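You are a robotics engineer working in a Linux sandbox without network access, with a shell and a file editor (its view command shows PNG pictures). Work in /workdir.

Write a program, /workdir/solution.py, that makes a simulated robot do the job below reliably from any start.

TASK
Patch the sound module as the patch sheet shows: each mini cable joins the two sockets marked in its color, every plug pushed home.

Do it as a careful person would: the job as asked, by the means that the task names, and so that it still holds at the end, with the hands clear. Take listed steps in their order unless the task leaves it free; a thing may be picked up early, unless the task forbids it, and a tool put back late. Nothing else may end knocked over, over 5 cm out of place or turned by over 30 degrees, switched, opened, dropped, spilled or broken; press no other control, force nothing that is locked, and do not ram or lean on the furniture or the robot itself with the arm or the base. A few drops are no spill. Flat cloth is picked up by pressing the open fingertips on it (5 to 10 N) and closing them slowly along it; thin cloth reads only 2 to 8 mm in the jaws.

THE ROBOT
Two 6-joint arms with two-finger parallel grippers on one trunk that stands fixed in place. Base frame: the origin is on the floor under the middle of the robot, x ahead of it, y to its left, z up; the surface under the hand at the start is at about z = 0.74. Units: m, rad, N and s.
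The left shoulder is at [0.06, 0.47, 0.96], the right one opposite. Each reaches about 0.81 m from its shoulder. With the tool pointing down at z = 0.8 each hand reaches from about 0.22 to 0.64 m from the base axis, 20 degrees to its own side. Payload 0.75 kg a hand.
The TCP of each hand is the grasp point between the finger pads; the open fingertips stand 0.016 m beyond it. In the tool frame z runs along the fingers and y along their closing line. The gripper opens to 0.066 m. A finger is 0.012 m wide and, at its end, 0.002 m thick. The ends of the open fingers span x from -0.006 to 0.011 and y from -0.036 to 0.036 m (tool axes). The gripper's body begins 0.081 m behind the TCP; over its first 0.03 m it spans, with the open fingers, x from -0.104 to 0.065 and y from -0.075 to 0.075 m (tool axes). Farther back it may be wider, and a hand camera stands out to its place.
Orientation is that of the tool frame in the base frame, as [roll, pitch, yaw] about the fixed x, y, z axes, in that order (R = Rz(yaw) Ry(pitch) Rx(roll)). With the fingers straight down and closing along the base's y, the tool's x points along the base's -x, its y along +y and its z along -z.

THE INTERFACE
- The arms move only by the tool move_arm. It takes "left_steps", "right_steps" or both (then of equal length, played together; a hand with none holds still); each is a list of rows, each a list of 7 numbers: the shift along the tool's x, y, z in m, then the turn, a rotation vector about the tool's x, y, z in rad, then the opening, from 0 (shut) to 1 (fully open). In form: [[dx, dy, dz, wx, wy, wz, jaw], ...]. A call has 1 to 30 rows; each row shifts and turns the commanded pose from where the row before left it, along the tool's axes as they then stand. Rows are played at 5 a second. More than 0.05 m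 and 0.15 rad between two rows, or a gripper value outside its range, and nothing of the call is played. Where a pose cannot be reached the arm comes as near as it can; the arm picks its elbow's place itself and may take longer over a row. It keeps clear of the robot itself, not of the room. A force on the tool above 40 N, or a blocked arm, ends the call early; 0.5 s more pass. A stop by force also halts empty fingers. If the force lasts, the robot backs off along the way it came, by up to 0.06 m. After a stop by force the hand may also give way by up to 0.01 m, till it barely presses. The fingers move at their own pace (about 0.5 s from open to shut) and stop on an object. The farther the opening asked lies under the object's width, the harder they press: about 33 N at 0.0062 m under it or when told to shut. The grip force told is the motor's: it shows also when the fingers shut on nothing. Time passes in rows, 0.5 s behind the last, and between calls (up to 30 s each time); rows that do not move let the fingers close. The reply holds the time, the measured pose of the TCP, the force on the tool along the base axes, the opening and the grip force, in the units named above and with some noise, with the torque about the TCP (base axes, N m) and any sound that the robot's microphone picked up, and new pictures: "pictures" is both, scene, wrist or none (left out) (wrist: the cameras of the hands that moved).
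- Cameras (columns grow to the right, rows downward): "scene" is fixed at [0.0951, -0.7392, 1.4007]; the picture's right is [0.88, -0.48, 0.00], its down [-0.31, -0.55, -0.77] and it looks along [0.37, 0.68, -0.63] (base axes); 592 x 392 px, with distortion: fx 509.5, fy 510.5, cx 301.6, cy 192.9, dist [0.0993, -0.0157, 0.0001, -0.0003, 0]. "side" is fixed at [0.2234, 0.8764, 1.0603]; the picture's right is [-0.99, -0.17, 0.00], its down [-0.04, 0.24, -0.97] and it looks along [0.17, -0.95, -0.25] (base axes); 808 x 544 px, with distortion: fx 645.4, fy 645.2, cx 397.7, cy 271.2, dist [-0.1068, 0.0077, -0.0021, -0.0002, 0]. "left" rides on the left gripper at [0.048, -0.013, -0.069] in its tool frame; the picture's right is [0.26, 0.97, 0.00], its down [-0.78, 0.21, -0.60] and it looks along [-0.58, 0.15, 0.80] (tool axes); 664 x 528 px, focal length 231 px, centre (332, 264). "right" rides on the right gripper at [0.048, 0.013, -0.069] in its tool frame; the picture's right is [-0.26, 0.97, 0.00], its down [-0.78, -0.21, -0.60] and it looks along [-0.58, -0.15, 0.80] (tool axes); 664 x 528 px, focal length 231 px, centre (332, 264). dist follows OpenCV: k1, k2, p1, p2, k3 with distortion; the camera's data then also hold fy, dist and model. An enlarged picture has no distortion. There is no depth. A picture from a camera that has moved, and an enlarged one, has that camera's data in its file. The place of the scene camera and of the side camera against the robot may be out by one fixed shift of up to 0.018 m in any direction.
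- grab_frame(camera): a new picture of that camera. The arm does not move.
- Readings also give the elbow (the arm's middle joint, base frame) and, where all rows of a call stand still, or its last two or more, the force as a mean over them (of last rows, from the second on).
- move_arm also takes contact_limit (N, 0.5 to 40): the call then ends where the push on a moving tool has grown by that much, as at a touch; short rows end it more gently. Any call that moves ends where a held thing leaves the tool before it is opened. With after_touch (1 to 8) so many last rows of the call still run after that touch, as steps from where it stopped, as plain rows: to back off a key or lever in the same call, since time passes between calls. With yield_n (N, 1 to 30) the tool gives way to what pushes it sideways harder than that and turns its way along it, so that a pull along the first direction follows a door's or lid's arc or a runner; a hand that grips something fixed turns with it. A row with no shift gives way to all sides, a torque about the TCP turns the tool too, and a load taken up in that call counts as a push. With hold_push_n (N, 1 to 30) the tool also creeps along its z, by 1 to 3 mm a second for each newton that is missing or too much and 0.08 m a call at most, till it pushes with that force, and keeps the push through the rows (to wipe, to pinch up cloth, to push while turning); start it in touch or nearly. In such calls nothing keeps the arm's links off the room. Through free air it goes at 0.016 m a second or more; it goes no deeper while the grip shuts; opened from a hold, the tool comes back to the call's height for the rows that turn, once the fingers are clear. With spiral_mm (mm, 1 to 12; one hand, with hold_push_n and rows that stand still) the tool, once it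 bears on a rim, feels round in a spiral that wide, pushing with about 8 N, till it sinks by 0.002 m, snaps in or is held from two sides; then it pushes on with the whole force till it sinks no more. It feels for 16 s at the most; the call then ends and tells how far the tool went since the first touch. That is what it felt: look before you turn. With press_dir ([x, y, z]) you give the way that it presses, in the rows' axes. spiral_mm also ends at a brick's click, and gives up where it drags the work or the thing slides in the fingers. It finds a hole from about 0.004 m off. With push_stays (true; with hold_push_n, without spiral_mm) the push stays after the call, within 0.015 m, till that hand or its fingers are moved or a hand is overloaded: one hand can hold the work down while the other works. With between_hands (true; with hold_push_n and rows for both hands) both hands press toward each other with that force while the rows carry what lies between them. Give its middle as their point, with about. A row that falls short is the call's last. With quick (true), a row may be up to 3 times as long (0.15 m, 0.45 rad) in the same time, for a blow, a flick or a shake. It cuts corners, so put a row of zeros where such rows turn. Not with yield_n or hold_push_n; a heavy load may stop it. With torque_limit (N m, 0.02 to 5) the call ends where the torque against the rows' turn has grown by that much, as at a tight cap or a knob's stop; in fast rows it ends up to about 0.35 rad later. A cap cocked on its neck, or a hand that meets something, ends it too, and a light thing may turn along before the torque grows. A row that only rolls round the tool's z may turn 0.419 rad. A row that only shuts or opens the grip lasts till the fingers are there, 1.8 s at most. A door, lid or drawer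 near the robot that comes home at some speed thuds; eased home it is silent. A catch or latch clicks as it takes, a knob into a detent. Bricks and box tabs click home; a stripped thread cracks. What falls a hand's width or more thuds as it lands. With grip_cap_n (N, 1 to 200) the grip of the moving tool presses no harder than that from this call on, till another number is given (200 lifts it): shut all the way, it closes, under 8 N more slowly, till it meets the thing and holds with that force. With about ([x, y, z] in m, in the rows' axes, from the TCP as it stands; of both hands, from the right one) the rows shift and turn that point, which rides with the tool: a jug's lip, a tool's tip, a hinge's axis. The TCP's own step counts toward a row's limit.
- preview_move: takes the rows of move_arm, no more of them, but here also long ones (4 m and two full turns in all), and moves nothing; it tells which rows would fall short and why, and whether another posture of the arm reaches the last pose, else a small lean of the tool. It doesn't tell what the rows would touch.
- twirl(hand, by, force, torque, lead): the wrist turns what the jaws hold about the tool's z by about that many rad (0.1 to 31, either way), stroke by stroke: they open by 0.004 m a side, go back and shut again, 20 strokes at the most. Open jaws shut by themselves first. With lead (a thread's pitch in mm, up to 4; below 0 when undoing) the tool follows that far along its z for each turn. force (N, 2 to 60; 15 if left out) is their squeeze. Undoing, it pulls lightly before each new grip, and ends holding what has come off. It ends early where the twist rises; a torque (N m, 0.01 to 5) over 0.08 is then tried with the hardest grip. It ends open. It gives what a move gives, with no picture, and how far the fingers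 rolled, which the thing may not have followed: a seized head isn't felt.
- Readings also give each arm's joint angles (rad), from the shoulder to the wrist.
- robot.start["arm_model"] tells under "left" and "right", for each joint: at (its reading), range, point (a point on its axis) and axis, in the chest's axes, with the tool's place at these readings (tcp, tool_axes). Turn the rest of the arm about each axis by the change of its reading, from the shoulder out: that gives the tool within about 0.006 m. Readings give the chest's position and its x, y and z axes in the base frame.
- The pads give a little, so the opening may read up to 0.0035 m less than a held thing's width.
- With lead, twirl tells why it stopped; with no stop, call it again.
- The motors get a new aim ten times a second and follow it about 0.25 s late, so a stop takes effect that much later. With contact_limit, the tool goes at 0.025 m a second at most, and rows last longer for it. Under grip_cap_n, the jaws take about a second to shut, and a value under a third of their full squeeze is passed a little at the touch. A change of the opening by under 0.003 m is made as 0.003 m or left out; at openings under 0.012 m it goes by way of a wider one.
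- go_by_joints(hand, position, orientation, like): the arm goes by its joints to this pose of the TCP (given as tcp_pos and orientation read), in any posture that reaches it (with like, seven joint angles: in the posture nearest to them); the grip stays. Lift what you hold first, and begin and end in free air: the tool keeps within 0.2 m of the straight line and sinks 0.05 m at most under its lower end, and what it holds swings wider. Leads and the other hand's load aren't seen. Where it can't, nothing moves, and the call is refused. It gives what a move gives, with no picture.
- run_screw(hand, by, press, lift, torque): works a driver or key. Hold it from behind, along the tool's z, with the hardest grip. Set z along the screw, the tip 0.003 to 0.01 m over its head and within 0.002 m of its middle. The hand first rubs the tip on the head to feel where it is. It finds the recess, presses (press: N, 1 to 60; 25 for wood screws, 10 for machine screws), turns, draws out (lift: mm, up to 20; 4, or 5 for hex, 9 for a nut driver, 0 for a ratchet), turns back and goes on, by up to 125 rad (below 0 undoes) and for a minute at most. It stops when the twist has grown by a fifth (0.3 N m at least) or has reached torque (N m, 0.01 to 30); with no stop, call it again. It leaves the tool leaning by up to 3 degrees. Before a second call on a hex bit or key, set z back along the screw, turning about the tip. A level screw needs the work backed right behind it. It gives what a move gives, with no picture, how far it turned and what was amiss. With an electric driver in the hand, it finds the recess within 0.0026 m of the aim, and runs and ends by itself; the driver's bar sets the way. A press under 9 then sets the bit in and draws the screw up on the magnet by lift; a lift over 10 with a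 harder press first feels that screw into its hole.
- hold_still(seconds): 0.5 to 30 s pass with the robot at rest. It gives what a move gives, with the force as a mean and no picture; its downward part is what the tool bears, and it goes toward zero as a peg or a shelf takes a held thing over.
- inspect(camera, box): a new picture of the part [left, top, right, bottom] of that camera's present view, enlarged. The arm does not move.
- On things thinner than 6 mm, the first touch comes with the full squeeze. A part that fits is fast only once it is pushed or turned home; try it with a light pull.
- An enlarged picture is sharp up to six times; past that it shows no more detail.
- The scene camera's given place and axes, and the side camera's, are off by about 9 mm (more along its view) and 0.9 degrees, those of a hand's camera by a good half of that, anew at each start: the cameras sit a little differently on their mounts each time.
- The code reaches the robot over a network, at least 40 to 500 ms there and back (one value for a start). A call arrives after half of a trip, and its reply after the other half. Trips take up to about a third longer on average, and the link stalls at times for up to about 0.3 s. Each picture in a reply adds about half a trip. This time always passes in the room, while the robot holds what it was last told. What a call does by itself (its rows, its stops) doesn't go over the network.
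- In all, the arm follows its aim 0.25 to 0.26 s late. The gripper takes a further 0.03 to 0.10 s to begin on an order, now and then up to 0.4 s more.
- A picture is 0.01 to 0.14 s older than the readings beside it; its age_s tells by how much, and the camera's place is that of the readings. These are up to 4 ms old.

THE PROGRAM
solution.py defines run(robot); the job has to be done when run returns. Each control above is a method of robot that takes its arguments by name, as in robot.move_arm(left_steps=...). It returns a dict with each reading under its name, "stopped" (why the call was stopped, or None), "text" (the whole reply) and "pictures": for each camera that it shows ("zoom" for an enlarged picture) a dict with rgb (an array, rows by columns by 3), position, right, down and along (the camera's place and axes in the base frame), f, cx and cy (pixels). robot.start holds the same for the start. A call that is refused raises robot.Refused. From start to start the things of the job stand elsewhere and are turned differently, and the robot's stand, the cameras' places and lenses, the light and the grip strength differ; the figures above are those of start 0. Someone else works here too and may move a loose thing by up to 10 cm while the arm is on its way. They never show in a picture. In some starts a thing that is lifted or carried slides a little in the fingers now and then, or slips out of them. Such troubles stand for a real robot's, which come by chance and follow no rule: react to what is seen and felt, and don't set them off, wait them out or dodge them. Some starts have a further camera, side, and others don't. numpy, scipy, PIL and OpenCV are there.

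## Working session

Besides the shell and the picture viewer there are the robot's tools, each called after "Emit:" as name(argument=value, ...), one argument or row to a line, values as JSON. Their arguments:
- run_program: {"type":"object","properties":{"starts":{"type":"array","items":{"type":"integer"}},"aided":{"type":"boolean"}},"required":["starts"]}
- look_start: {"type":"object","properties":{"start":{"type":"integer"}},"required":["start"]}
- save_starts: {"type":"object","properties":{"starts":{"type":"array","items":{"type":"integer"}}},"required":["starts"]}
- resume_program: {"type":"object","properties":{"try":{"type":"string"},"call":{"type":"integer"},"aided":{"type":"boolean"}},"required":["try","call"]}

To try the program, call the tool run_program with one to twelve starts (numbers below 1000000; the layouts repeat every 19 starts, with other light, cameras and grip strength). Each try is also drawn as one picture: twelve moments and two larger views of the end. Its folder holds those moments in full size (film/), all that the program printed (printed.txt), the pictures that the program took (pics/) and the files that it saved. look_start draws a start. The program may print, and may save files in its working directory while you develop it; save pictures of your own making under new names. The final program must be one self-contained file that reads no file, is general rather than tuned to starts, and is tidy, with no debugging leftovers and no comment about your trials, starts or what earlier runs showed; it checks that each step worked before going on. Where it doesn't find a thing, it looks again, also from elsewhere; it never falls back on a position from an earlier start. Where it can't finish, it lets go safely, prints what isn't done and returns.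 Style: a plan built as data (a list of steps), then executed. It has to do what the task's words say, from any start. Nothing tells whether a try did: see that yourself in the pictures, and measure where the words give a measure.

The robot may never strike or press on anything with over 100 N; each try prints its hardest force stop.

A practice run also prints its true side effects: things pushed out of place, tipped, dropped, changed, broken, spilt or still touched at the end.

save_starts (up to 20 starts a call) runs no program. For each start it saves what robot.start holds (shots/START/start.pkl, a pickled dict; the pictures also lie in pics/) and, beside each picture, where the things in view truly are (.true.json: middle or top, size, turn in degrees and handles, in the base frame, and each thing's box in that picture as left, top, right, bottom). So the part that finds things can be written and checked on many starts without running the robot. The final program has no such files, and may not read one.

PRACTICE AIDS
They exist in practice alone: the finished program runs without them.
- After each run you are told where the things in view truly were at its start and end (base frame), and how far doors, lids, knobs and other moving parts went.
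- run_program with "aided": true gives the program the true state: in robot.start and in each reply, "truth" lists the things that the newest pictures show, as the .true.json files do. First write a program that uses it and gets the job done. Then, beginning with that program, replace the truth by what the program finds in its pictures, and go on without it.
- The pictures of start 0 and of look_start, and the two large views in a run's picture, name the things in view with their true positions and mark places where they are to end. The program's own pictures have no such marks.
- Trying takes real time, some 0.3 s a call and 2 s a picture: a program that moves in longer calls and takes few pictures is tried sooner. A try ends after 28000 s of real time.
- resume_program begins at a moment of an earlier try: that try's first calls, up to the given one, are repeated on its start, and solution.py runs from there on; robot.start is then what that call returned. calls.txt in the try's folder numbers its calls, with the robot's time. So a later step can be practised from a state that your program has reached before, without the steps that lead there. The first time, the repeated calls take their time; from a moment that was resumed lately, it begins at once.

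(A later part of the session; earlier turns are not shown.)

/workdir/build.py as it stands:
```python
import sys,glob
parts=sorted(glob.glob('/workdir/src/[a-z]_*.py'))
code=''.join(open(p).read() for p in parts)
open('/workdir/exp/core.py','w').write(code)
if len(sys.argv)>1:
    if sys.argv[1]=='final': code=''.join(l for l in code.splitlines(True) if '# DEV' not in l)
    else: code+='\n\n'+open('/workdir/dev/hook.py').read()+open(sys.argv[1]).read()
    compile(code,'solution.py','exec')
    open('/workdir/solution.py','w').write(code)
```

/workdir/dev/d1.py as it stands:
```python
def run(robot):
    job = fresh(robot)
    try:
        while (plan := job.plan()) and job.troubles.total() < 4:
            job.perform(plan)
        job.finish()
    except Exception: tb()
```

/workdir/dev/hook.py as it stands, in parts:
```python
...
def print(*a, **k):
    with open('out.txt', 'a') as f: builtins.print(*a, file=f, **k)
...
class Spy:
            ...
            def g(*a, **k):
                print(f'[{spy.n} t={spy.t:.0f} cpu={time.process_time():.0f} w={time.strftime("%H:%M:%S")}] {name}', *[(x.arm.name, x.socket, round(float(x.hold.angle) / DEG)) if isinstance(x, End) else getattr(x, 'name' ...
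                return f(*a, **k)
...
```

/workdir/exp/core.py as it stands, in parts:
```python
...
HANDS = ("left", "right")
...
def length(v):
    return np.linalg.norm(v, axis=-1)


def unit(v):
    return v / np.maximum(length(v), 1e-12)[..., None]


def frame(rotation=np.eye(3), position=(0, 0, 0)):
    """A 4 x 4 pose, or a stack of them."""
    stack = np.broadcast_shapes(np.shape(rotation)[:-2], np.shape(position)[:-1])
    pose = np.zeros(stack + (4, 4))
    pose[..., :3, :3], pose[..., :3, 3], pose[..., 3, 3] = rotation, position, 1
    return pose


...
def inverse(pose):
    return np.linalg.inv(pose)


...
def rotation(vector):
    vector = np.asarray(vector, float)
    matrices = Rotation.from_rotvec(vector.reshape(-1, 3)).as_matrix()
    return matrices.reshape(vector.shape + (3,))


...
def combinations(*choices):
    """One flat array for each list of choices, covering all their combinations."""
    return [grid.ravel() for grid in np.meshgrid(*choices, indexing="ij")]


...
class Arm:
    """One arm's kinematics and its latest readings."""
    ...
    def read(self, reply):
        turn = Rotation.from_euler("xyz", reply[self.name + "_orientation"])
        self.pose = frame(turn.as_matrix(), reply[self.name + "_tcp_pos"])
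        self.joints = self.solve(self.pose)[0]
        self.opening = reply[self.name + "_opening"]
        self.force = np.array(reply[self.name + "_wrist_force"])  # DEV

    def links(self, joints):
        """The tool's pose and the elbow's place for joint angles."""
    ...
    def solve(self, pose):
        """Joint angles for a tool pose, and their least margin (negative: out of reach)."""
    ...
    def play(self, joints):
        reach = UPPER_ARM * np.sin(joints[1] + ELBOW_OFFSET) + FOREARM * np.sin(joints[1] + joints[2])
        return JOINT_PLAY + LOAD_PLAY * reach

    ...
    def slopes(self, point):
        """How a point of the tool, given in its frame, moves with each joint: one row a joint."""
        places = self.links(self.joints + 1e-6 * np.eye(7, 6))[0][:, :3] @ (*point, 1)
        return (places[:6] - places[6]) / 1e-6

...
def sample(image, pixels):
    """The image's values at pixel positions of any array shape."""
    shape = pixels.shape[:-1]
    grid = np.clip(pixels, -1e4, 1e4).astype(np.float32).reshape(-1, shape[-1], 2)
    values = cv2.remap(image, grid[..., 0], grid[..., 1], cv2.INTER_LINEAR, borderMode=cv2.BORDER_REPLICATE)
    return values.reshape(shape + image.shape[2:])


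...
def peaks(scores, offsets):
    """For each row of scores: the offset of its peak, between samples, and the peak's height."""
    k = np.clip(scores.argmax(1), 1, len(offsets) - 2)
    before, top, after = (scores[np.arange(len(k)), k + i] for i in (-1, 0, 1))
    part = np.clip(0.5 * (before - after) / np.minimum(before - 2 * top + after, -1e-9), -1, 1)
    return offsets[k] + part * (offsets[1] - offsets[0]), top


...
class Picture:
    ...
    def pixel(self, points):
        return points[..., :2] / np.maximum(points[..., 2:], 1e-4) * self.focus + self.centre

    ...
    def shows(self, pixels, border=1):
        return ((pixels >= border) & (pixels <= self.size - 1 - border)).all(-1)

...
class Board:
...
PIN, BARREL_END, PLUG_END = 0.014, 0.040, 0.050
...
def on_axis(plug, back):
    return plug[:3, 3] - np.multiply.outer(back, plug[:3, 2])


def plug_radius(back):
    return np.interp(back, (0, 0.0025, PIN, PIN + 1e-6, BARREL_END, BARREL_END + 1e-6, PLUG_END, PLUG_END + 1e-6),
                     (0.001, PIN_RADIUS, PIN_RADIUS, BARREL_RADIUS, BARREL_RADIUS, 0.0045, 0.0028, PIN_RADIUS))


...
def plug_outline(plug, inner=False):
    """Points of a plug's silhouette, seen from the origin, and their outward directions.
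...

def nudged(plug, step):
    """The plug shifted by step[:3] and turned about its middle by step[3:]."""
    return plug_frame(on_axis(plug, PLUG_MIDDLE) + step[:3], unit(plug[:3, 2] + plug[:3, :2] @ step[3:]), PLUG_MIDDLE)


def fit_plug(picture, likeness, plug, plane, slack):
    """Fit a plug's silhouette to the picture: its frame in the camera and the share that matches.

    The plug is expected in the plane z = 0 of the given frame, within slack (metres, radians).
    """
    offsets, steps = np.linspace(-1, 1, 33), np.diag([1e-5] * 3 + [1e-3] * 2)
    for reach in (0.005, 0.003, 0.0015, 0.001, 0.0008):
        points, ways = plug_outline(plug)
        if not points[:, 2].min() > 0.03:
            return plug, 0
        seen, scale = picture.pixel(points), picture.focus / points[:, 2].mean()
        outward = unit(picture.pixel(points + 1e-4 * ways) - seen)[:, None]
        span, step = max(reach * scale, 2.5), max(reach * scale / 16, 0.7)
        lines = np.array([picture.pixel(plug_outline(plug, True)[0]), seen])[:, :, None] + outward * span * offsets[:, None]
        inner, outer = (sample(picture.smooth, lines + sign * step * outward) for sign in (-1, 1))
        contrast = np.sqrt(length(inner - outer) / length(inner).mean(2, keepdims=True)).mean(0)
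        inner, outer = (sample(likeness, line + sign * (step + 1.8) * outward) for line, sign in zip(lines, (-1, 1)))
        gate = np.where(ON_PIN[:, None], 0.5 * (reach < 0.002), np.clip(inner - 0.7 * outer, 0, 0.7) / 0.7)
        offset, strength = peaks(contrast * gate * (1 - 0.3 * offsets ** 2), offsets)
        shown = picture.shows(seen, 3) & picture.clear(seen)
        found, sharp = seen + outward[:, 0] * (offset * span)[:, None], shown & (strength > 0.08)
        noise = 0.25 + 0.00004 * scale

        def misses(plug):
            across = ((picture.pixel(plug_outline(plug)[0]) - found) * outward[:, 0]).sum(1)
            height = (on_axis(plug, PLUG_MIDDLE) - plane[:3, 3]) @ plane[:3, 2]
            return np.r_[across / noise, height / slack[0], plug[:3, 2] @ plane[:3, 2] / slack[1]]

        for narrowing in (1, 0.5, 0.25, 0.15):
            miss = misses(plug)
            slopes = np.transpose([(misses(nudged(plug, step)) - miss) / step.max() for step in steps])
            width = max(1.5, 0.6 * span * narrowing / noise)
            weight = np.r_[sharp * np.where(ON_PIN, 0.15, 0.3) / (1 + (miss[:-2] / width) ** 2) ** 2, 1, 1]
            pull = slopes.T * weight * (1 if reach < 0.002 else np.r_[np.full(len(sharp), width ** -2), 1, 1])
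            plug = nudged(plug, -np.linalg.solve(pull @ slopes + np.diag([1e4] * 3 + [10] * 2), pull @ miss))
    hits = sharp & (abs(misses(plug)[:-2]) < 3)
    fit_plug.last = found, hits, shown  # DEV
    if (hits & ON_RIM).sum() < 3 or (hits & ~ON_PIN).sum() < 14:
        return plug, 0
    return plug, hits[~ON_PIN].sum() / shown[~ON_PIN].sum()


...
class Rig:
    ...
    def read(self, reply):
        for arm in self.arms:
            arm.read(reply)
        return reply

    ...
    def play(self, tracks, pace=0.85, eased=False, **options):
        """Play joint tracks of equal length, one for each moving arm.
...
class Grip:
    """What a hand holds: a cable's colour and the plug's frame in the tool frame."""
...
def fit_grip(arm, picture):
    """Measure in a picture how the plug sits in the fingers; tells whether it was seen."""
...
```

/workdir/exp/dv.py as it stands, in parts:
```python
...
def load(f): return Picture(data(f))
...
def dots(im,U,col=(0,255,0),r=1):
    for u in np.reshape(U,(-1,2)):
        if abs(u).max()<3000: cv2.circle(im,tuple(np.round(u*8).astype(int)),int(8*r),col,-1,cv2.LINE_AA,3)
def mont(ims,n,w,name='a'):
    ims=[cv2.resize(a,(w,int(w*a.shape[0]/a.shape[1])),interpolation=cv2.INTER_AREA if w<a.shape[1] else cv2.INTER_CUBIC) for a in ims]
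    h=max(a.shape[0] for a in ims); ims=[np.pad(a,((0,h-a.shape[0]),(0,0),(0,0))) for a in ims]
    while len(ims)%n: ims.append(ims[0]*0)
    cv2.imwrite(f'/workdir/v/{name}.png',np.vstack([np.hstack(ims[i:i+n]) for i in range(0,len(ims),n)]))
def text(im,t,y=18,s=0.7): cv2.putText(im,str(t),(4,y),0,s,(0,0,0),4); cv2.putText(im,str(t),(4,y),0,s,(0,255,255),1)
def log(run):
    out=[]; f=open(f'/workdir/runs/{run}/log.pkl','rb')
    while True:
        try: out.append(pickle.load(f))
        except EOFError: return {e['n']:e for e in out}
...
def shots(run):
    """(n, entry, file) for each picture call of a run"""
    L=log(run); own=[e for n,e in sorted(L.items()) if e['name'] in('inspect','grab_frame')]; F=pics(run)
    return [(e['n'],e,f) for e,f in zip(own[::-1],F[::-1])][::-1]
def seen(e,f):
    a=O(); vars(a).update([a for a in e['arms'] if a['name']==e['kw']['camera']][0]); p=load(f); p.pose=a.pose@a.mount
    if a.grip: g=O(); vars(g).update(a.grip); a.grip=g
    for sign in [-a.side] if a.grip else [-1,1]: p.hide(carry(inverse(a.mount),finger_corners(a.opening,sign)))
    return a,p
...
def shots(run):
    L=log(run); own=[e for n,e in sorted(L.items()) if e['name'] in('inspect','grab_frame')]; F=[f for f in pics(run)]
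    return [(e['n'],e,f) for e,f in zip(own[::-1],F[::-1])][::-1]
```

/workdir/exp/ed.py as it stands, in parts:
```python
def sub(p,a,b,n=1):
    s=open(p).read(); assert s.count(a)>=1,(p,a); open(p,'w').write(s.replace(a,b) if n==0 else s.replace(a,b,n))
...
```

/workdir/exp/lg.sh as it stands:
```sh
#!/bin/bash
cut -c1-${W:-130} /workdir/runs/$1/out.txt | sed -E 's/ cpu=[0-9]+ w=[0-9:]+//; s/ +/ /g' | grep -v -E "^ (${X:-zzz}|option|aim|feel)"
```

View /workdir/v/a.png

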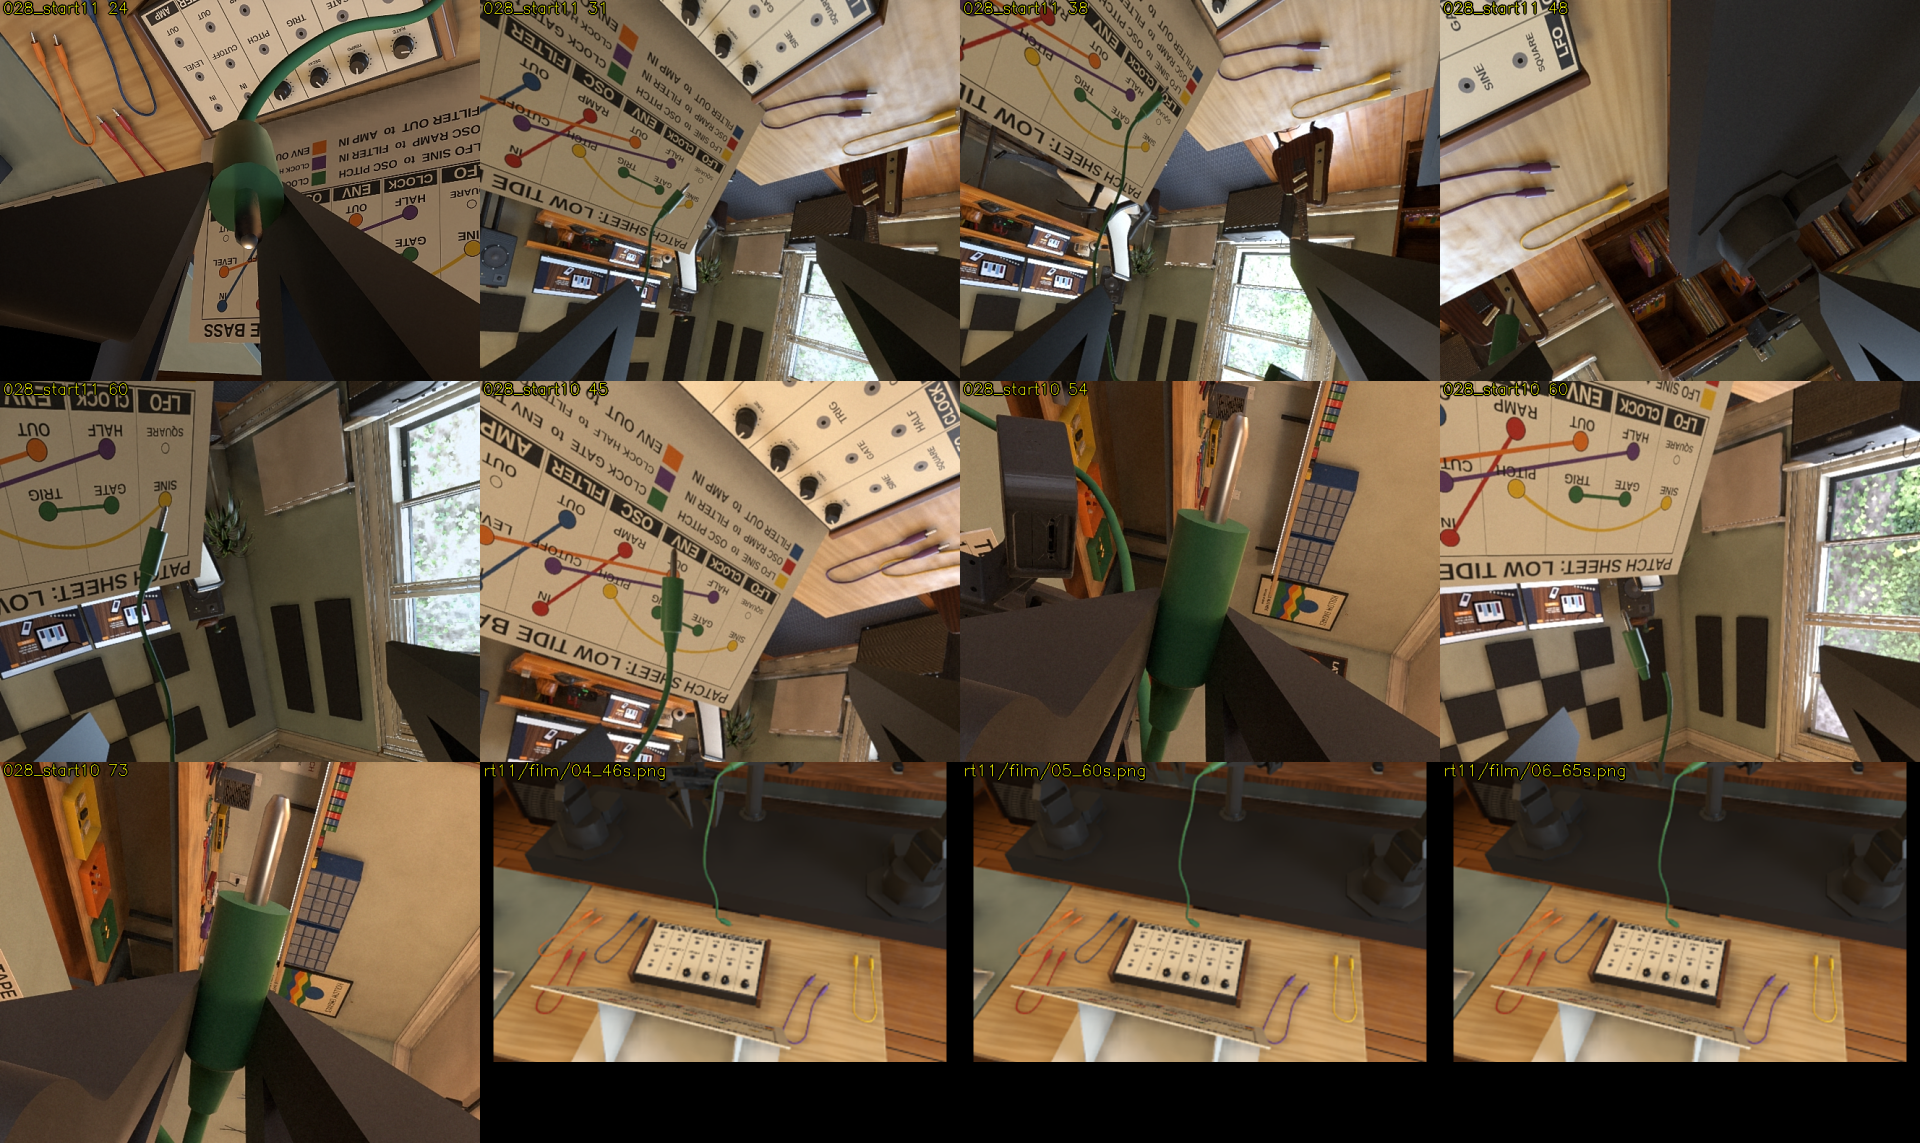

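```bash
cd /workdir && for s in 0 1 2 3 5 7 9 10 11 12 17 18; do echo "== $s"; W=150 bash exp/lg.sh 028_start$s | awk '/\] pick/{on=1} /\] (hover|enter|take_h)/{on=0} on' | grep -v "^\[" | cut -c1-110; done
```

```text
== 0
 pick [2.37, inf, 0.64, inf] left [0.473 0.234 0.742] 85.0 0.029
 home [-36.9 1.2 -1.6] 0.0 [-0.99 0.15 0.02] [ 0.6 -0.8 1.7]
 home [-4.7 1.9 -0.6] 0.0 [-0.97 0.13 0.2 ] [-2. 1.4 1.6]
 not seen 0.025
 home [ 4.8 -1.2 3.2] 0.0 [-0.96 0.11 0.26] [-4.8 1.5 1.5]
 home [-7.4 1.5 -6.8] 0.0 [-0.99 0.13 0.1 ] [ 7.3 -3.9 -2.3]
 home [ 4. -2. 3.] 0.0 [-0.98 0.14 0.17] [-7.1 3.4 3. ]
 not seen 0.025
 home [-4.4 0.8 -4.6] 0.0 [-0.99 0.14 0.07] [ 5.4 -2. -2.6]
 home [ 3.5 -1.9 3.7] 0.0 [-0.98 0.14 0.13] [-7.2 3.1 1.4]
 touch 0.8 0.7569 [-15.9 8.5 13.8]
 shut 0.0095 [ 1.7 -1.3 -3.2]
 grip 0 [ 2.2 -2.1 -26.4] [ 98.8 139.3]
== 1
 pick [4.7, 10.86, 0.83, 7.41] left [0.333 0.117 0.735] 85.0 0.029
 home [-46.1 -2.1 7.1] 0.0 [-0.99 0.04 -0.12] [0.8 0.4 1.5]
 home [-16.7 1.3 3.9] 0.0 [-0.98 0.05 -0.17] [-3. 2.8 2.3]
 home [-1. -2.6 0.9] 0.0 [-0.98 0.05 -0.18] [ 0.4 2.1 13.2]
 touch -0.1 0.7545 [-10.3 14.6 22.9]
 shut 0.0095 [ 4.2 -3.8 -2.9]
 grip 0.8 [ 2.6 -5.6 -33.1] [79.7 1.8]
== 2
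 pick [1.57, inf, 0.43, inf] left [0.289 0.28 0.74 ] 85.0 0.029
 home [-43.5 -1. -2.2] 0.0 [-0.98 0.19 -0.04] [ 0.6 -0.6 2. ]
 home [-16.3 1.9 2. ] 0.0 [-0.98 0.2 -0.06] [-3.8 3.1 1.8]
 home [-1.4 -0.7 -1.3] 0.0 [-0.98 0.2 -0.02] [ 1.7 -0.8 1.5]
 touch 4.3 0.7565 [-6.9 5.7 24.8]
 shut 0.0095 [ 0.3 0.2 -4.2]
 grip 0.89 [ 1.9 -5. -30.1] [ 87.1 -16.3]
== 3
 pick [1.08, inf, 3.85, inf] left [0.473 0.266 0.736] 95.0 0.029
 home [-40.9 -2.4 -2.6] 0.0 [-0.88 0.47 -0.01] [ 0.2 -0.9 2.3]
 home [-19.4 1.4 0.9] 0.0 [-0.87 0.48 -0.03] [-4.7 1.5 0.8]
 home [-1. -0.7 -3.4] 0.0 [-0.86 0.5 0. ] [ 0.5 -0.5 1.8]
 touch 1.5 0.7566 [-19.1 11.1 20.6]
 shut 0.0093 [ 4.5 -0.9 -2.8]
 grip 0.69 [ 3. -5.8 -31.1] [ 94.4 -179.2]
== 5
 pick [0.5, inf, 1.51, inf] left [0.437 0.318 0.739] 85.0 0.029
 home [-40.6 3.1 -6.2] 0.0 [-0.93 -0.36 -0.02] [ 0.4 -0.8 2.3]
 home [-16.9 0.5 -0.1] 0.0 [-0.93 -0.36 -0.03] [-5.1 0.7 1.4]
 home [ 1.6 -1.4 -0.9] 0.0 [-0.93 -0.36 -0.03] [ 1.3 -0.7 2.7]
 touch 3.3 0.7571 [-11.6 3.2 14.2]
 shut 0.0096 [ 2.9 -1.4 -2.8]
 grip 0.84 [ 1.8 -4.2 -29.6] [ 86.8 -11.8]
== 7
 pick [0.44, inf, 0.43, inf] left [0.336 0.315 0.739] 85.0 0.029
 home [-40. 1.8 -1.3] 0.0 [-0.99 -0.14 -0.06] [ 1.3 -1.3 2.4]
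 home [-18.1 0.4 -1.5] 0.0 [-0.99 -0.14 -0.05] [ 0.4 -0.9 1.8]
 home [-0.6 0.7 1.2] 0.0 [-0.99 -0.15 0. ] [-4. 1.3 1.3]
 touch 5.6 0.7553 [-12.1 4.5 17.2]
 shut 0.0096 [-0.1 0. -3.6]
 grip 0.86 [ 1.7 -4.6 -31.7] [81.8 -1. ]
== 9
 pick [1.01, inf, 1.82, inf] left [0.391 0.335 0.741] 95.0 0.025
 home [-41.6 5.1 -1.9] 0.0 [-1. 0.05 -0.02] [1.4 0.6 2.1]
 home [-12.6 0.8 1.3] 0.0 [-1. 0.06 -0.05] [ 0.3 -0.4 2.4]
 home [-7.2 2. -6.7] 0.0 [-0.99 0.08 -0.14] [ 0.2 -1.2 1.5]
 home [1.2 0. 1.9] 0.0 [-1. 0.06 -0.06] [-4. 0.4 2. ]
 touch 0.9 0.7572 [-17.9 4.6 23.2]
 shut 0.0094 [ 0.1 -0.7 -2.7]
 grip 0.78 [ 2.7 -6.5 -29.6] [ 104.3 -169.7]
== 10
 pick [0.43, 5.1, 0.4, inf] left [0.233 0.232 0.745] 85.0 0.029
 home [-45.5 -0. 3.8] 0.0 [-1. 0.04 0.01] [-1.8 2.7 1.7]
 home [-17.7 -0.3 -4.4] 0.0 [-1. 0.03 0.06] [ 1.3 -0.3 2.2]
 not seen 0.025
 home [-2.7 2.2 3.4] 0.0 [-0.97 0.03 0.23] [-1.9 1.7 2. ]
 home [ 0.8 -0.2 -5.1] 0.0 [-1. 0.03 0.01] [1.2 0.5 2. ]
 not seen 0.025
 home [ 2.1 -1. 4. ] 0.0 [-0.98 0.05 0.17] [-1.7 2.5 1.8]
 touch 1.0 0.7566 [-10.4 11.4 33.2]
 STOPPED 30 stopped in row 1 (left hand): the force on the tool passed its limit at 46 N (the readings are fro
 neighbour 0.0223
 touch 4.4 0.7565 [-6. 6.1 11.5]
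 shut 0.0095 [ 1.2 -0.7 -1.9]
 grip 0.94 [ 2.3 -5.3 -32.7] [85.4 -3.1]
== 11
 pick [0.71, 4.63, 0.99, 3.72] left [0.236 0.21 0.738] 85.0 0.025
 home [-39.1 -12.4 5.7] 0.0 [-0.76 0.64 0.09] [0.3 0. 2. ]
 home [-17.4 -4.7 0.2] 0.0 [-0.75 0.62 0.23] [1. 0.2 2.5]
 home [-0.3 -1.8 -1. ] 0.0 [-0.76 0.65 0.02] [-1.2 3.2 1.8]
 touch 4.9 0.7541 [-4.3 9. 17.9]
 shut 0.0094 [ 1.5 -2.9 -3.7]
 grip 0 [ -0.5 -0.2 -21.6] [25.6 6.8]
== 12
 pick [1.39, 9.38, 0.58, inf] left [0.436 0.149 0.741] 85.0 0.029
 not seen 0.025
 home [-34. 0.9 -6.4] 0.0 [-1. 0.07 -0.04] [0.9 0.4 2.5]
 home [-12.1 4.9 -6.8] 0.0 [-1. 0.06 0.07] [-5.7 4.4 1.9]
 home [ 5.4 -1. 4.4] 0.0 [-1. 0.06 0.07] [-6.7 4.9 1.8]
 home [-7.1 1.4 -3.3] 0.0 [-1. 0.06 0.04] [ 7.7 -5.5 -2.3]
 not seen 0.025
 home [ 4.7 -0.5 3.1] 0.0 [-1. 0.06 0.06] [-7.7 4.7 4.8]
 home [-3.4 -0.5 -4.1] 0.0 [-1. 0.05 0.06] [ 6.2 -4.9 -2.4]
 touch 3.5 0.7583 [-10.2 8. 11.3]
 shut 0.0097 [ 0.4 -1.3 -2.5]
 grip 0 [ 1.7 -3.3 -27.7] [82.7 17.2]
== 17
 pick [0.99, inf, 0.37, inf] left [0.266 0.347 0.74 ] 85.0 0.029
 home [-37.3 -1.3 2.6] 0.0 [-0.99 0.05 -0.15] [ 0.7 -0.6 2.4]
 home [-2.2 -0.8 -4.1] 0.0 [-1. 0.03 -0.01] [1.9 0.1 1.1]
 home [0.9 0.9 4.1] 0.0 [-1. 0.04 0.01] [-3.2 1.8 2.8]
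 home [-0.6 0.5 1.3] 0.0 [-1. 0.04 -0.02] [ 3. -2.2 -2.3]
 touch 3.9 0.7563 [-10.4 6.2 27.4]
 STOPPED 20 stopped in row 1 (left hand): the force on the tool passed its limit at 43 N (the readings are fro
 neighbour 0.0168
 touch 6.1 0.7562 [-8.1 4.9 18.7]
 shut 0.0094 [ 1.1 0.2 -3.5]
 grip 0.89 [ 2.2 -5.6 -29.8] [80.3 1.7]
== 18
 pick [1.11, inf, 0.69, inf] left [0.503 0.206 0.741] 95.0 0.029
 home [-48. -0.6 1.8] 0.0 [-0.99 0.16 0.03] [ 8.4 -4.1 -1.6]
 home [-15.4 -0.3 1.2] 0.0 [-0.99 0.15 0.06] [ 3. -1. 1.8]
 home [-1.2 -0.1 -0.9] 0.0 [-0.98 0.15 0.14] [ 2.5 -1.2 1.6]
 touch 5.1 0.7562 [-11.3 6.7 11.6]
 shut 0.0096 [ 1.1 -1.2 -2.8]
 grip 0.86 [ 1.5 -2.6 -29.4] [ 92.2 165.8]
```

```bash
cd /workdir && cat > exp/t40.py <<'E'
from dv import *
import os
# loss at reversals: (commanded - moved)/2 against the model's play
for run in sorted(glob.glob('/workdir/runs/028_*')):
    run=os.path.basename(run); L=log(run); st=pickle.load(open(f'/workdir/runs/{run}/start.pkl','rb'))
    for i,name in enumerate(HANDS):
        arm=Arm(name,st); R=[[] for _ in range(6)]; N=[[] for _ in range(6)]; last=np.zeros(6)
        for n in sorted(L):
            e=L[n]
            if e['name']!='move_arm' or name+'_steps' not in e['kw'] or n+1 not in L: continue
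            a,b=e['arms'][i],L[n+1]['arms'][i]
            T=arm.links(a['joints']+a['lead'])[0]; A=[a['joints']+a['lead']]
            for r in e['kw'][name+'_steps']: T=T@frame(rotation(r[3:6]),r[:3]); A.append(arm.solve(T)[0])
            A=np.array(A); d=A[-1]-A[0]; dq=b['joints']-a['joints']; p=arm.play(b['joints'])
            touch=abs(b['force']).max()>9 or abs(a['force']).max()>9 or 'stopped' in e['text'] or (a['grip'] and a['pose'][2,3]<.82) or (b['grip'] and b['pose'][2,3]<.82)
            mono=abs(abs(np.diff(A,axis=0)).sum(0)-abs(d))<.002
            for j in range(6):
                if not touch and mono[j] and abs(dq[j])>.004 and abs(dq).max()<.35 and last[j]:
                    (R if np.sign(dq[j])!=last[j] else N)[j].append((d[j]-dq[j])*np.sign(dq[j])/2/p[j])
                if touch or not mono[j]: last[j]=0
                elif abs(dq[j])>.004: last[j]=np.sign(dq[j])
                elif abs(d[j])>.001: last[j]=0
        print(run[4:],name[0],' | '.join(f'{np.median(r):.2f}±{np.std(r):.2f}({len(r)}) {np.median(m) if m else 0:+.2f}±{np.std(m) if m else 0:.2f}' if r else '-' for r,m in list(zip(R,N))[:3]),' '.join(f'{np.median(r):.1f}' if r else '-' for r in R[3:]))
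E
python3 exp/t40.py
```

```text
start0 l 0.40±0.42(8) +0.10±0.28 | 0.88±0.04(5) -0.07±0.12 | 1.14±0.35(7) -0.02±0.23 -2.0 0.8 0.1
start0 r 1.14±0.17(5) -0.13±0.42 | 0.90±0.12(6) +0.00±0.11 | 0.55±0.38(6) +0.06±0.56 1.8 1.0 -0.3
start1 l 0.78±0.59(4) +0.21±0.29 | 0.79±0.08(2) -0.02±0.12 | 0.65±0.28(3) +0.13±0.17 -0.6 0.3 -0.0
start1 r 0.53±0.44(2) -0.69±1.12 | 0.90±0.09(3) -0.01±0.07 | 0.52±0.28(4) -0.00±0.13 0.7 0.4 1.0
start10 l 0.90±0.63(4) -0.81±0.00 | 0.72±0.00(1) -0.02±0.10 | 0.74±0.14(6) -0.04±0.00 -0.5 0.4 -0.7
start10 r 1.05±0.44(4) -0.06±0.27 | 0.86±0.00(2) +0.00±0.04 | 1.06±0.43(2) +0.08±0.30 1.4 1.7 0.7
start11 l - | 0.84±0.06(3) -0.00±0.02 | 0.67±0.29(3) +0.28±0.40 -0.2 0.9 1.2
start11 r 1.11±0.30(2) -0.61±0.51 | 0.88±0.00(1) -0.09±0.00 | 1.14±0.00(1) +0.81±0.02 0.6 - 1.5
start12 l 0.82±0.35(11) +0.26±0.24 | 0.92±0.07(6) +0.05±0.14 | 1.06±0.43(10) +0.23±0.46 1.0 1.0 1.4
start12 r 0.87±0.29(5) -0.33±0.10 | 0.93±0.09(10) -0.00±0.11 | 0.95±0.33(5) +0.19±0.23 0.9 1.2 0.7
start17 l 0.90±0.71(9) +0.09±0.30 | 0.85±0.10(9) -0.05±0.12 | 0.94±0.12(6) -0.19±0.22 1.4 0.9 0.7
start17 r 0.87±0.00(1) -0.09±0.35 | 0.91±0.05(2) -0.01±0.02 | - 0.7 0.1 0.3
start18 l 0.89±0.18(4) +0.14±0.31 | 0.75±0.12(4) +0.03±0.06 | 1.04±0.19(4) -0.28±0.56 1.1 0.9 1.6
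start18 r 0.96±0.24(10) -0.04±0.17 | 0.87±0.05(6) -0.04±0.03 | 1.07±0.21(5) -0.12±0.34 1.2 0.7 0.9
start2 l 0.62±0.42(6) -0.04±0.13 | 0.89±0.16(5) +0.02±0.13 | 0.76±0.13(6) -0.00±0.44 1.3 0.5 -0.7
start2 r 0.82±0.23(3) +0.02±0.53 | 0.77±0.07(4) -0.02±0.00 | 0.81±0.28(4) -0.03±0.16 -0.1 0.6 0.5
start3 l 0.39±0.53(5) -0.42±0.00 | 0.78±0.18(3) +0.05±0.10 | 0.64±0.33(4) +0.26±0.61 0.4 0.5 -0.7
start3 r 0.79±0.39(4) +0.15±0.00 | 0.91±0.08(2) +0.04±0.06 | 0.84±0.00(1) -0.03±0.33 -0.0 -0.2 1.4
start5 l 0.61±0.32(9) -0.06±0.43 | 0.78±0.09(12) -0.06±0.07 | 0.80±0.59(8) +0.11±0.36 -0.3 1.2 -0.1
start5 r 1.05±0.31(20) -0.11±0.32 | 0.94±0.07(21) -0.03±0.17 | 0.89±0.28(17) -0.10±0.33 1.4 0.8 0.9
start7 l 0.21±0.30(7) -0.94±0.66 | 0.68±0.10(7) +0.06±0.13 | 0.54±0.37(7) +0.26±0.31 -0.2 0.9 0.6
start7 r 0.80±0.49(22) +0.00±0.39 | 0.84±0.09(26) -0.04±0.09 | 0.84±0.26(10) -0.01±0.42 0.7 0.5 1.0
start9 l 1.26±0.32(8) +0.21±0.64 | 0.86±0.19(8) -0.08±0.14 | 0.86±0.19(9) -0.06±0.27 0.3 0.7 -0.5
start9 r 0.82±0.27(7) -0.01±0.28 | 0.91±0.06(5) -0.00±0.08 | 0.71±0.33(5) +0.10±0.23 0.4 0.6 0.7
```

```bash
cd /workdir && cat > exp/t41.py <<'E'
from dv import *
import os, core; core.print=lambda *a,**k:None
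ims=[]
for run in sorted(glob.glob('/workdir/runs/028_*')):
    run=os.path.basename(run); L=log(run); S=shots(run); got=set()
    for n,e,f in S:
        if e['name']!='inspect' or n+1 not in L: continue
        nm=e['kw']['camera']; nx=L[n+1]
        if nx['name']!='move_arm' or len(nx['kw'].get(nm+'_steps',[]))!=15 or nm in got: continue
        got.add(nm); a,p=seen(e,f); g=Grip(None,None); vars(g).update(vars(a.grip)); g.sightings=[]; a.grip=g
        fit_grip(a,p); pl=inverse(a.mount)@g.plug
        c=p.pixel(on_axis(pl,.005)); h=int(.011*p.focus/pl[2,3]); k=240/h/2
        M=np.array([[k,0,120-k*c[0]],[0,k,120-k*c[1]]]); im=cv2.warpAffine(cv2.imread(f),M,(240,240),flags=cv2.INTER_CUBIC)
        an=np.arange(12)*np.pi/6
        for back,r in ((0,.001),):
            P=on_axis(pl,back)+r*(np.outer(np.cos(an),pl[:3,0])+np.outer(np.sin(an),pl[:3,1])); dots(im,p.pixel(P)*k+M[:,2],(0,255,0),.7)
        dots(im,p.pixel(plug_outline(pl)[0])*k+M[:,2],(255,0,255),.8)
        text(im,f'{run[9:]} {n} {h}',14,.45); ims.append(im)
mont(ims,6,310)
E
python3 exp/t41.py
```

```text
(no output)
```

View /workdir/v/a.png

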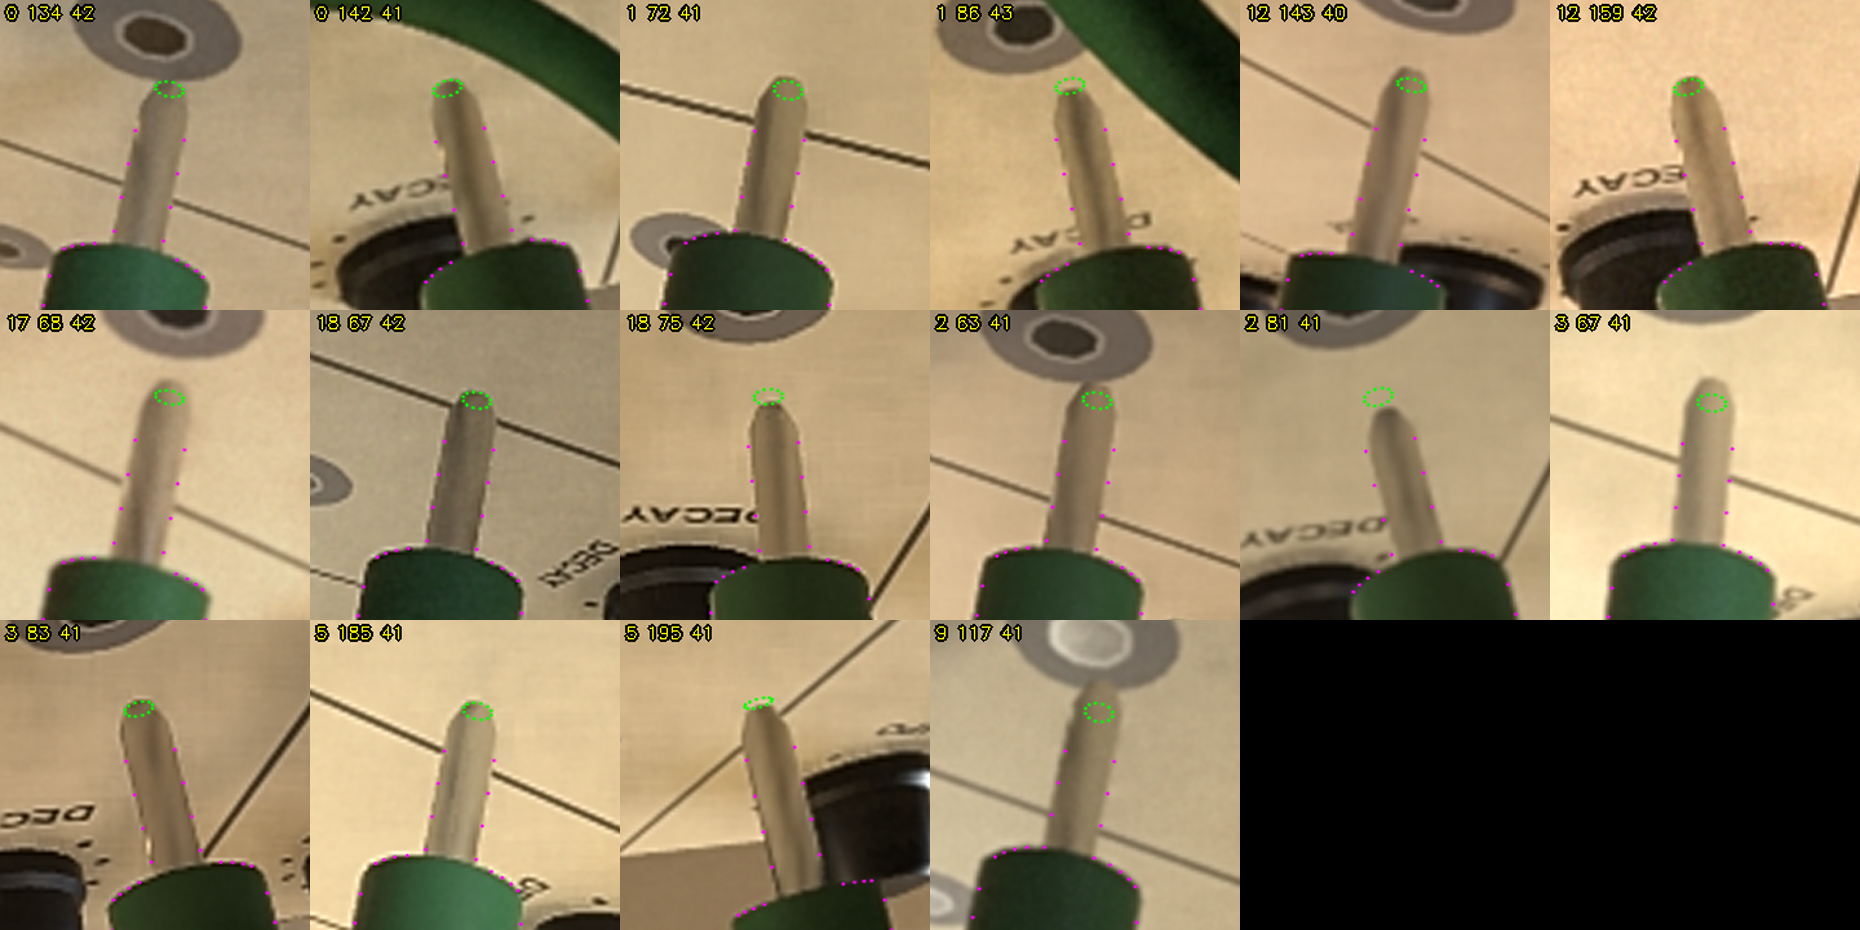

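```bash
cd /workdir && cat exp/ed.py && cp exp/core.py exp/core_028.py && cat > exp/e1.py <<'E'
import sys; sys.path.insert(0,'/workdir/exp')
from ed import *
sub('e_plug','''def nudged(plug, step):''','''def find_tip(picture, plug):
    """The pixel of the middle of the pin's tip, from its chamfered outline; None unless that is plain to see."""
    axis, side = plug[:3, 2], unit(np.cross(plug[:3, 2], plug[:3, 3]))
    near = np.cross(axis, side)
    backs, signs = combinations(np.array([0.0004, 0.001, 0.0016, 0.0022, 0.003]), (-1, 1))
    points = np.vstack([on_axis(plug, backs) + np.outer(signs * plug_radius(backs), side),
                        plug[:3, 3] + np.outer((-0.0005, 0, 0.0005), side) + 0.0009 * np.sign(plug[:3, 3] @ axis) * near])
    ways = np.vstack([np.outer(signs, side) + 0.3 * axis, [axis] * 3])
    offsets = np.linspace(-0.0026, 0.0026, 27)
    points = points + offsets[:, None, None] * axis
    inner, outer = (sample(picture.smooth, picture.pixel(points + sign * 0.0003 * ways)) for sign in (-1, 1))
    contrast = np.sqrt(length(inner - outer) / length(inner)).clip(0, 0.55)
    (offset,), (strength,) = peaks(contrast.mean(1)[None], offsets)
    seen = picture.pixel(plug[:3, 3] + offset * axis)
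    find_tip.last = offset, strength, contrast.mean(1)  # DEV
    return seen if strength > 0.25 and abs(offset) < 0.0022 and picture.shows(seen, 3) else None


def nudged(plug, step):''')
sub('e_plug','''def fit_plug(picture, likeness, plug, plane, slack):
    """Fit a plug's silhouette to the picture: its frame in the camera and the share that matches.

    The plug is expected in the plane z = 0 of the given frame, within slack (metres, radians).
    """''','''def fit_plug(picture, likeness, plug, plane, slack, whole=True):
    """Fit a plug's silhouette to the picture: its frame in the camera and the share that matches.

    The plug is expected in the plane z = 0 of the given frame, within slack (metres, radians).
    Unless it is seen whole, the tip of its pin is not looked for.
    """''')
sub('e_plug','''        noise = 0.25 + 0.00004 * scale
''','''        noise = 0.25 + 0.00004 * scale
        tip = find_tip(picture, plug) if whole and reach < 0.0012 and scale > 2000 else None
        onward = unit(picture.pixel(plug[:3, 3]) - picture.pixel(on_axis(plug, PIN)))
''')
sub('e_plug','''            return np.r_[across / noise, height / slack[0], plug[:3, 2] @ plane[:3, 2] / slack[1]]''',
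'''            beyond = 0 if tip is None else (picture.pixel(plug[:3, 3]) - tip) @ onward
            return np.r_[across / noise, beyond / noise, height / slack[0], plug[:3, 2] @ plane[:3, 2] / slack[1]]''')
sub('e_plug','''(1 + (miss[:-2] / width) ** 2) ** 2, 1, 1]
            pull = slopes.T * weight * (1 if reach < 0.002 else np.r_[np.full(len(sharp), width ** -2), 1, 1])''',
'''(1 + (miss[:-3] / width) ** 2) ** 2, 0.4, 1, 1]
            pull = slopes.T * weight * (1 if reach < 0.002 else np.r_[np.full(len(sharp), width ** -2), 1, 1, 1])''')
sub('e_plug','misses(plug)[:-2]','misses(plug)[:-3]')
E
python3 exp/e1.py && python3 build.py dev/d1.py && sed -i 's/text(im,f.{run\[9:\]} {n} {h}.,14,.45)/text(im,f"{run[9:]} {n} {core.find_tip.last[0]*1e3:.1f} {core.find_tip.last[1]:.2f} {np.median(core.find_tip.last[2]):.2f}",14,.45)/' exp/t41.py && python3 exp/t41.py
```

```text
def sub(p,a,b,n=1):
    s=open(p).read(); assert s.count(a)>=1,(p,a); open(p,'w').write(s.replace(a,b) if n==0 else s.replace(a,b,n))
def between(p,a,b,new):
    s=open(p).read(); i=s.index(a); j=s.index(b,i) if b else len(s); open(p,'w').write(s[:i]+new+s[j:])Traceback (most recent call last):
  File "/workdir/exp/e1.py", line 3, in <module>
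    sub('e_plug','''def nudged(plug, step):''','''def find_tip(picture, plug):
    ~~~^^^^^^^^^^^^^^^^^^^^^^^^^^^^^^^^^^^^^^^^^^^^^^^^^^^^^^^^^^^^^^^^^^^^^^^
        """The pixel of the middle of the pin's tip, from its chamfered outline; None unless that is plain to see."""
        ^^^^^^^^^^^^^^^^^^^^^^^^^^^^^^^^^^^^^^^^^^^^^^^^^^^^^^^^^^^^^^^^^^^^^^^^^^^^^^^^^^^^^^^^^^^^^^^^^^^^^^^^^^^^^
    ...<15 lines>...
    
    
    def nudged(plug, step):''')
    ^^^^^^^^^^^^^^^^^^^^^^^^^^^
  File "/workdir/exp/ed.py", line 2, in sub
    s=open(p).read(); assert s.count(a)>=1,(p,a); open(p,'w').write(s.replace(a,b) if n==0 else s.replace(a,b,n))
      ~~~~^^^
FileNotFoundError: [Errno 2] No such file or directory: 'e_plug'
```

View /workdir/v/a.png

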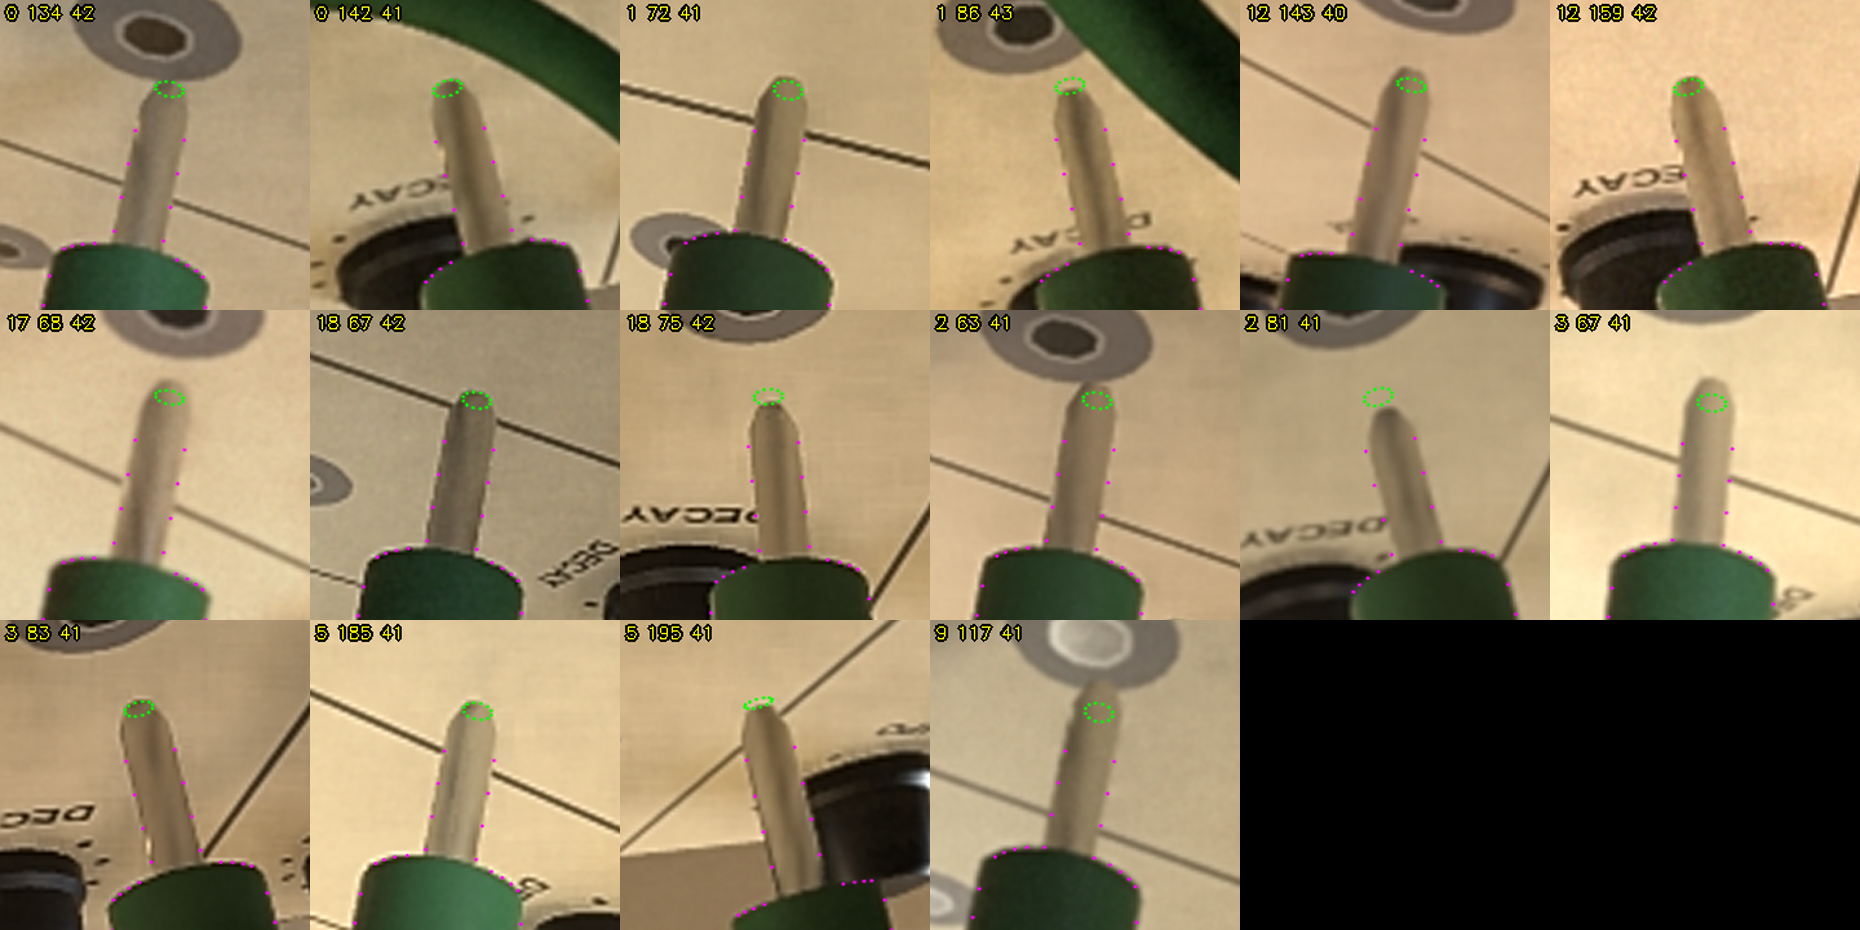

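```bash
cd /workdir && cat > exp/ed.py <<'E'
def path(p): return p if '/' in p else f'/workdir/src/{p}.py'
def sub(p,a,b,n=1):
    p=path(p); s=open(p).read(); assert s.count(a)>=1,(p,a); open(p,'w').write(s.replace(a,b) if n==0 else s.replace(a,b,n))
def between(p,a,b,new):
    p=path(p); s=open(p).read(); i=s.index(a); j=s.index(b,i) if b else len(s); open(p,'w').write(s[:i]+new+s[j:])
E
python3 exp/e1.py && python3 build.py dev/d1.py && sed -i 's/text(im,f.{run\[9:\]} {n} {h}.,14,.45)/text(im,f"{run[9:]} {n} {core.find_tip.last[0]*1e3:.1f} {core.find_tip.last[1]:.2f} {np.median(core.find_tip.last[2]):.2f}",14,.45)/' exp/t41.py && python3 exp/t41.py && echo ok
```

```text
ok
```

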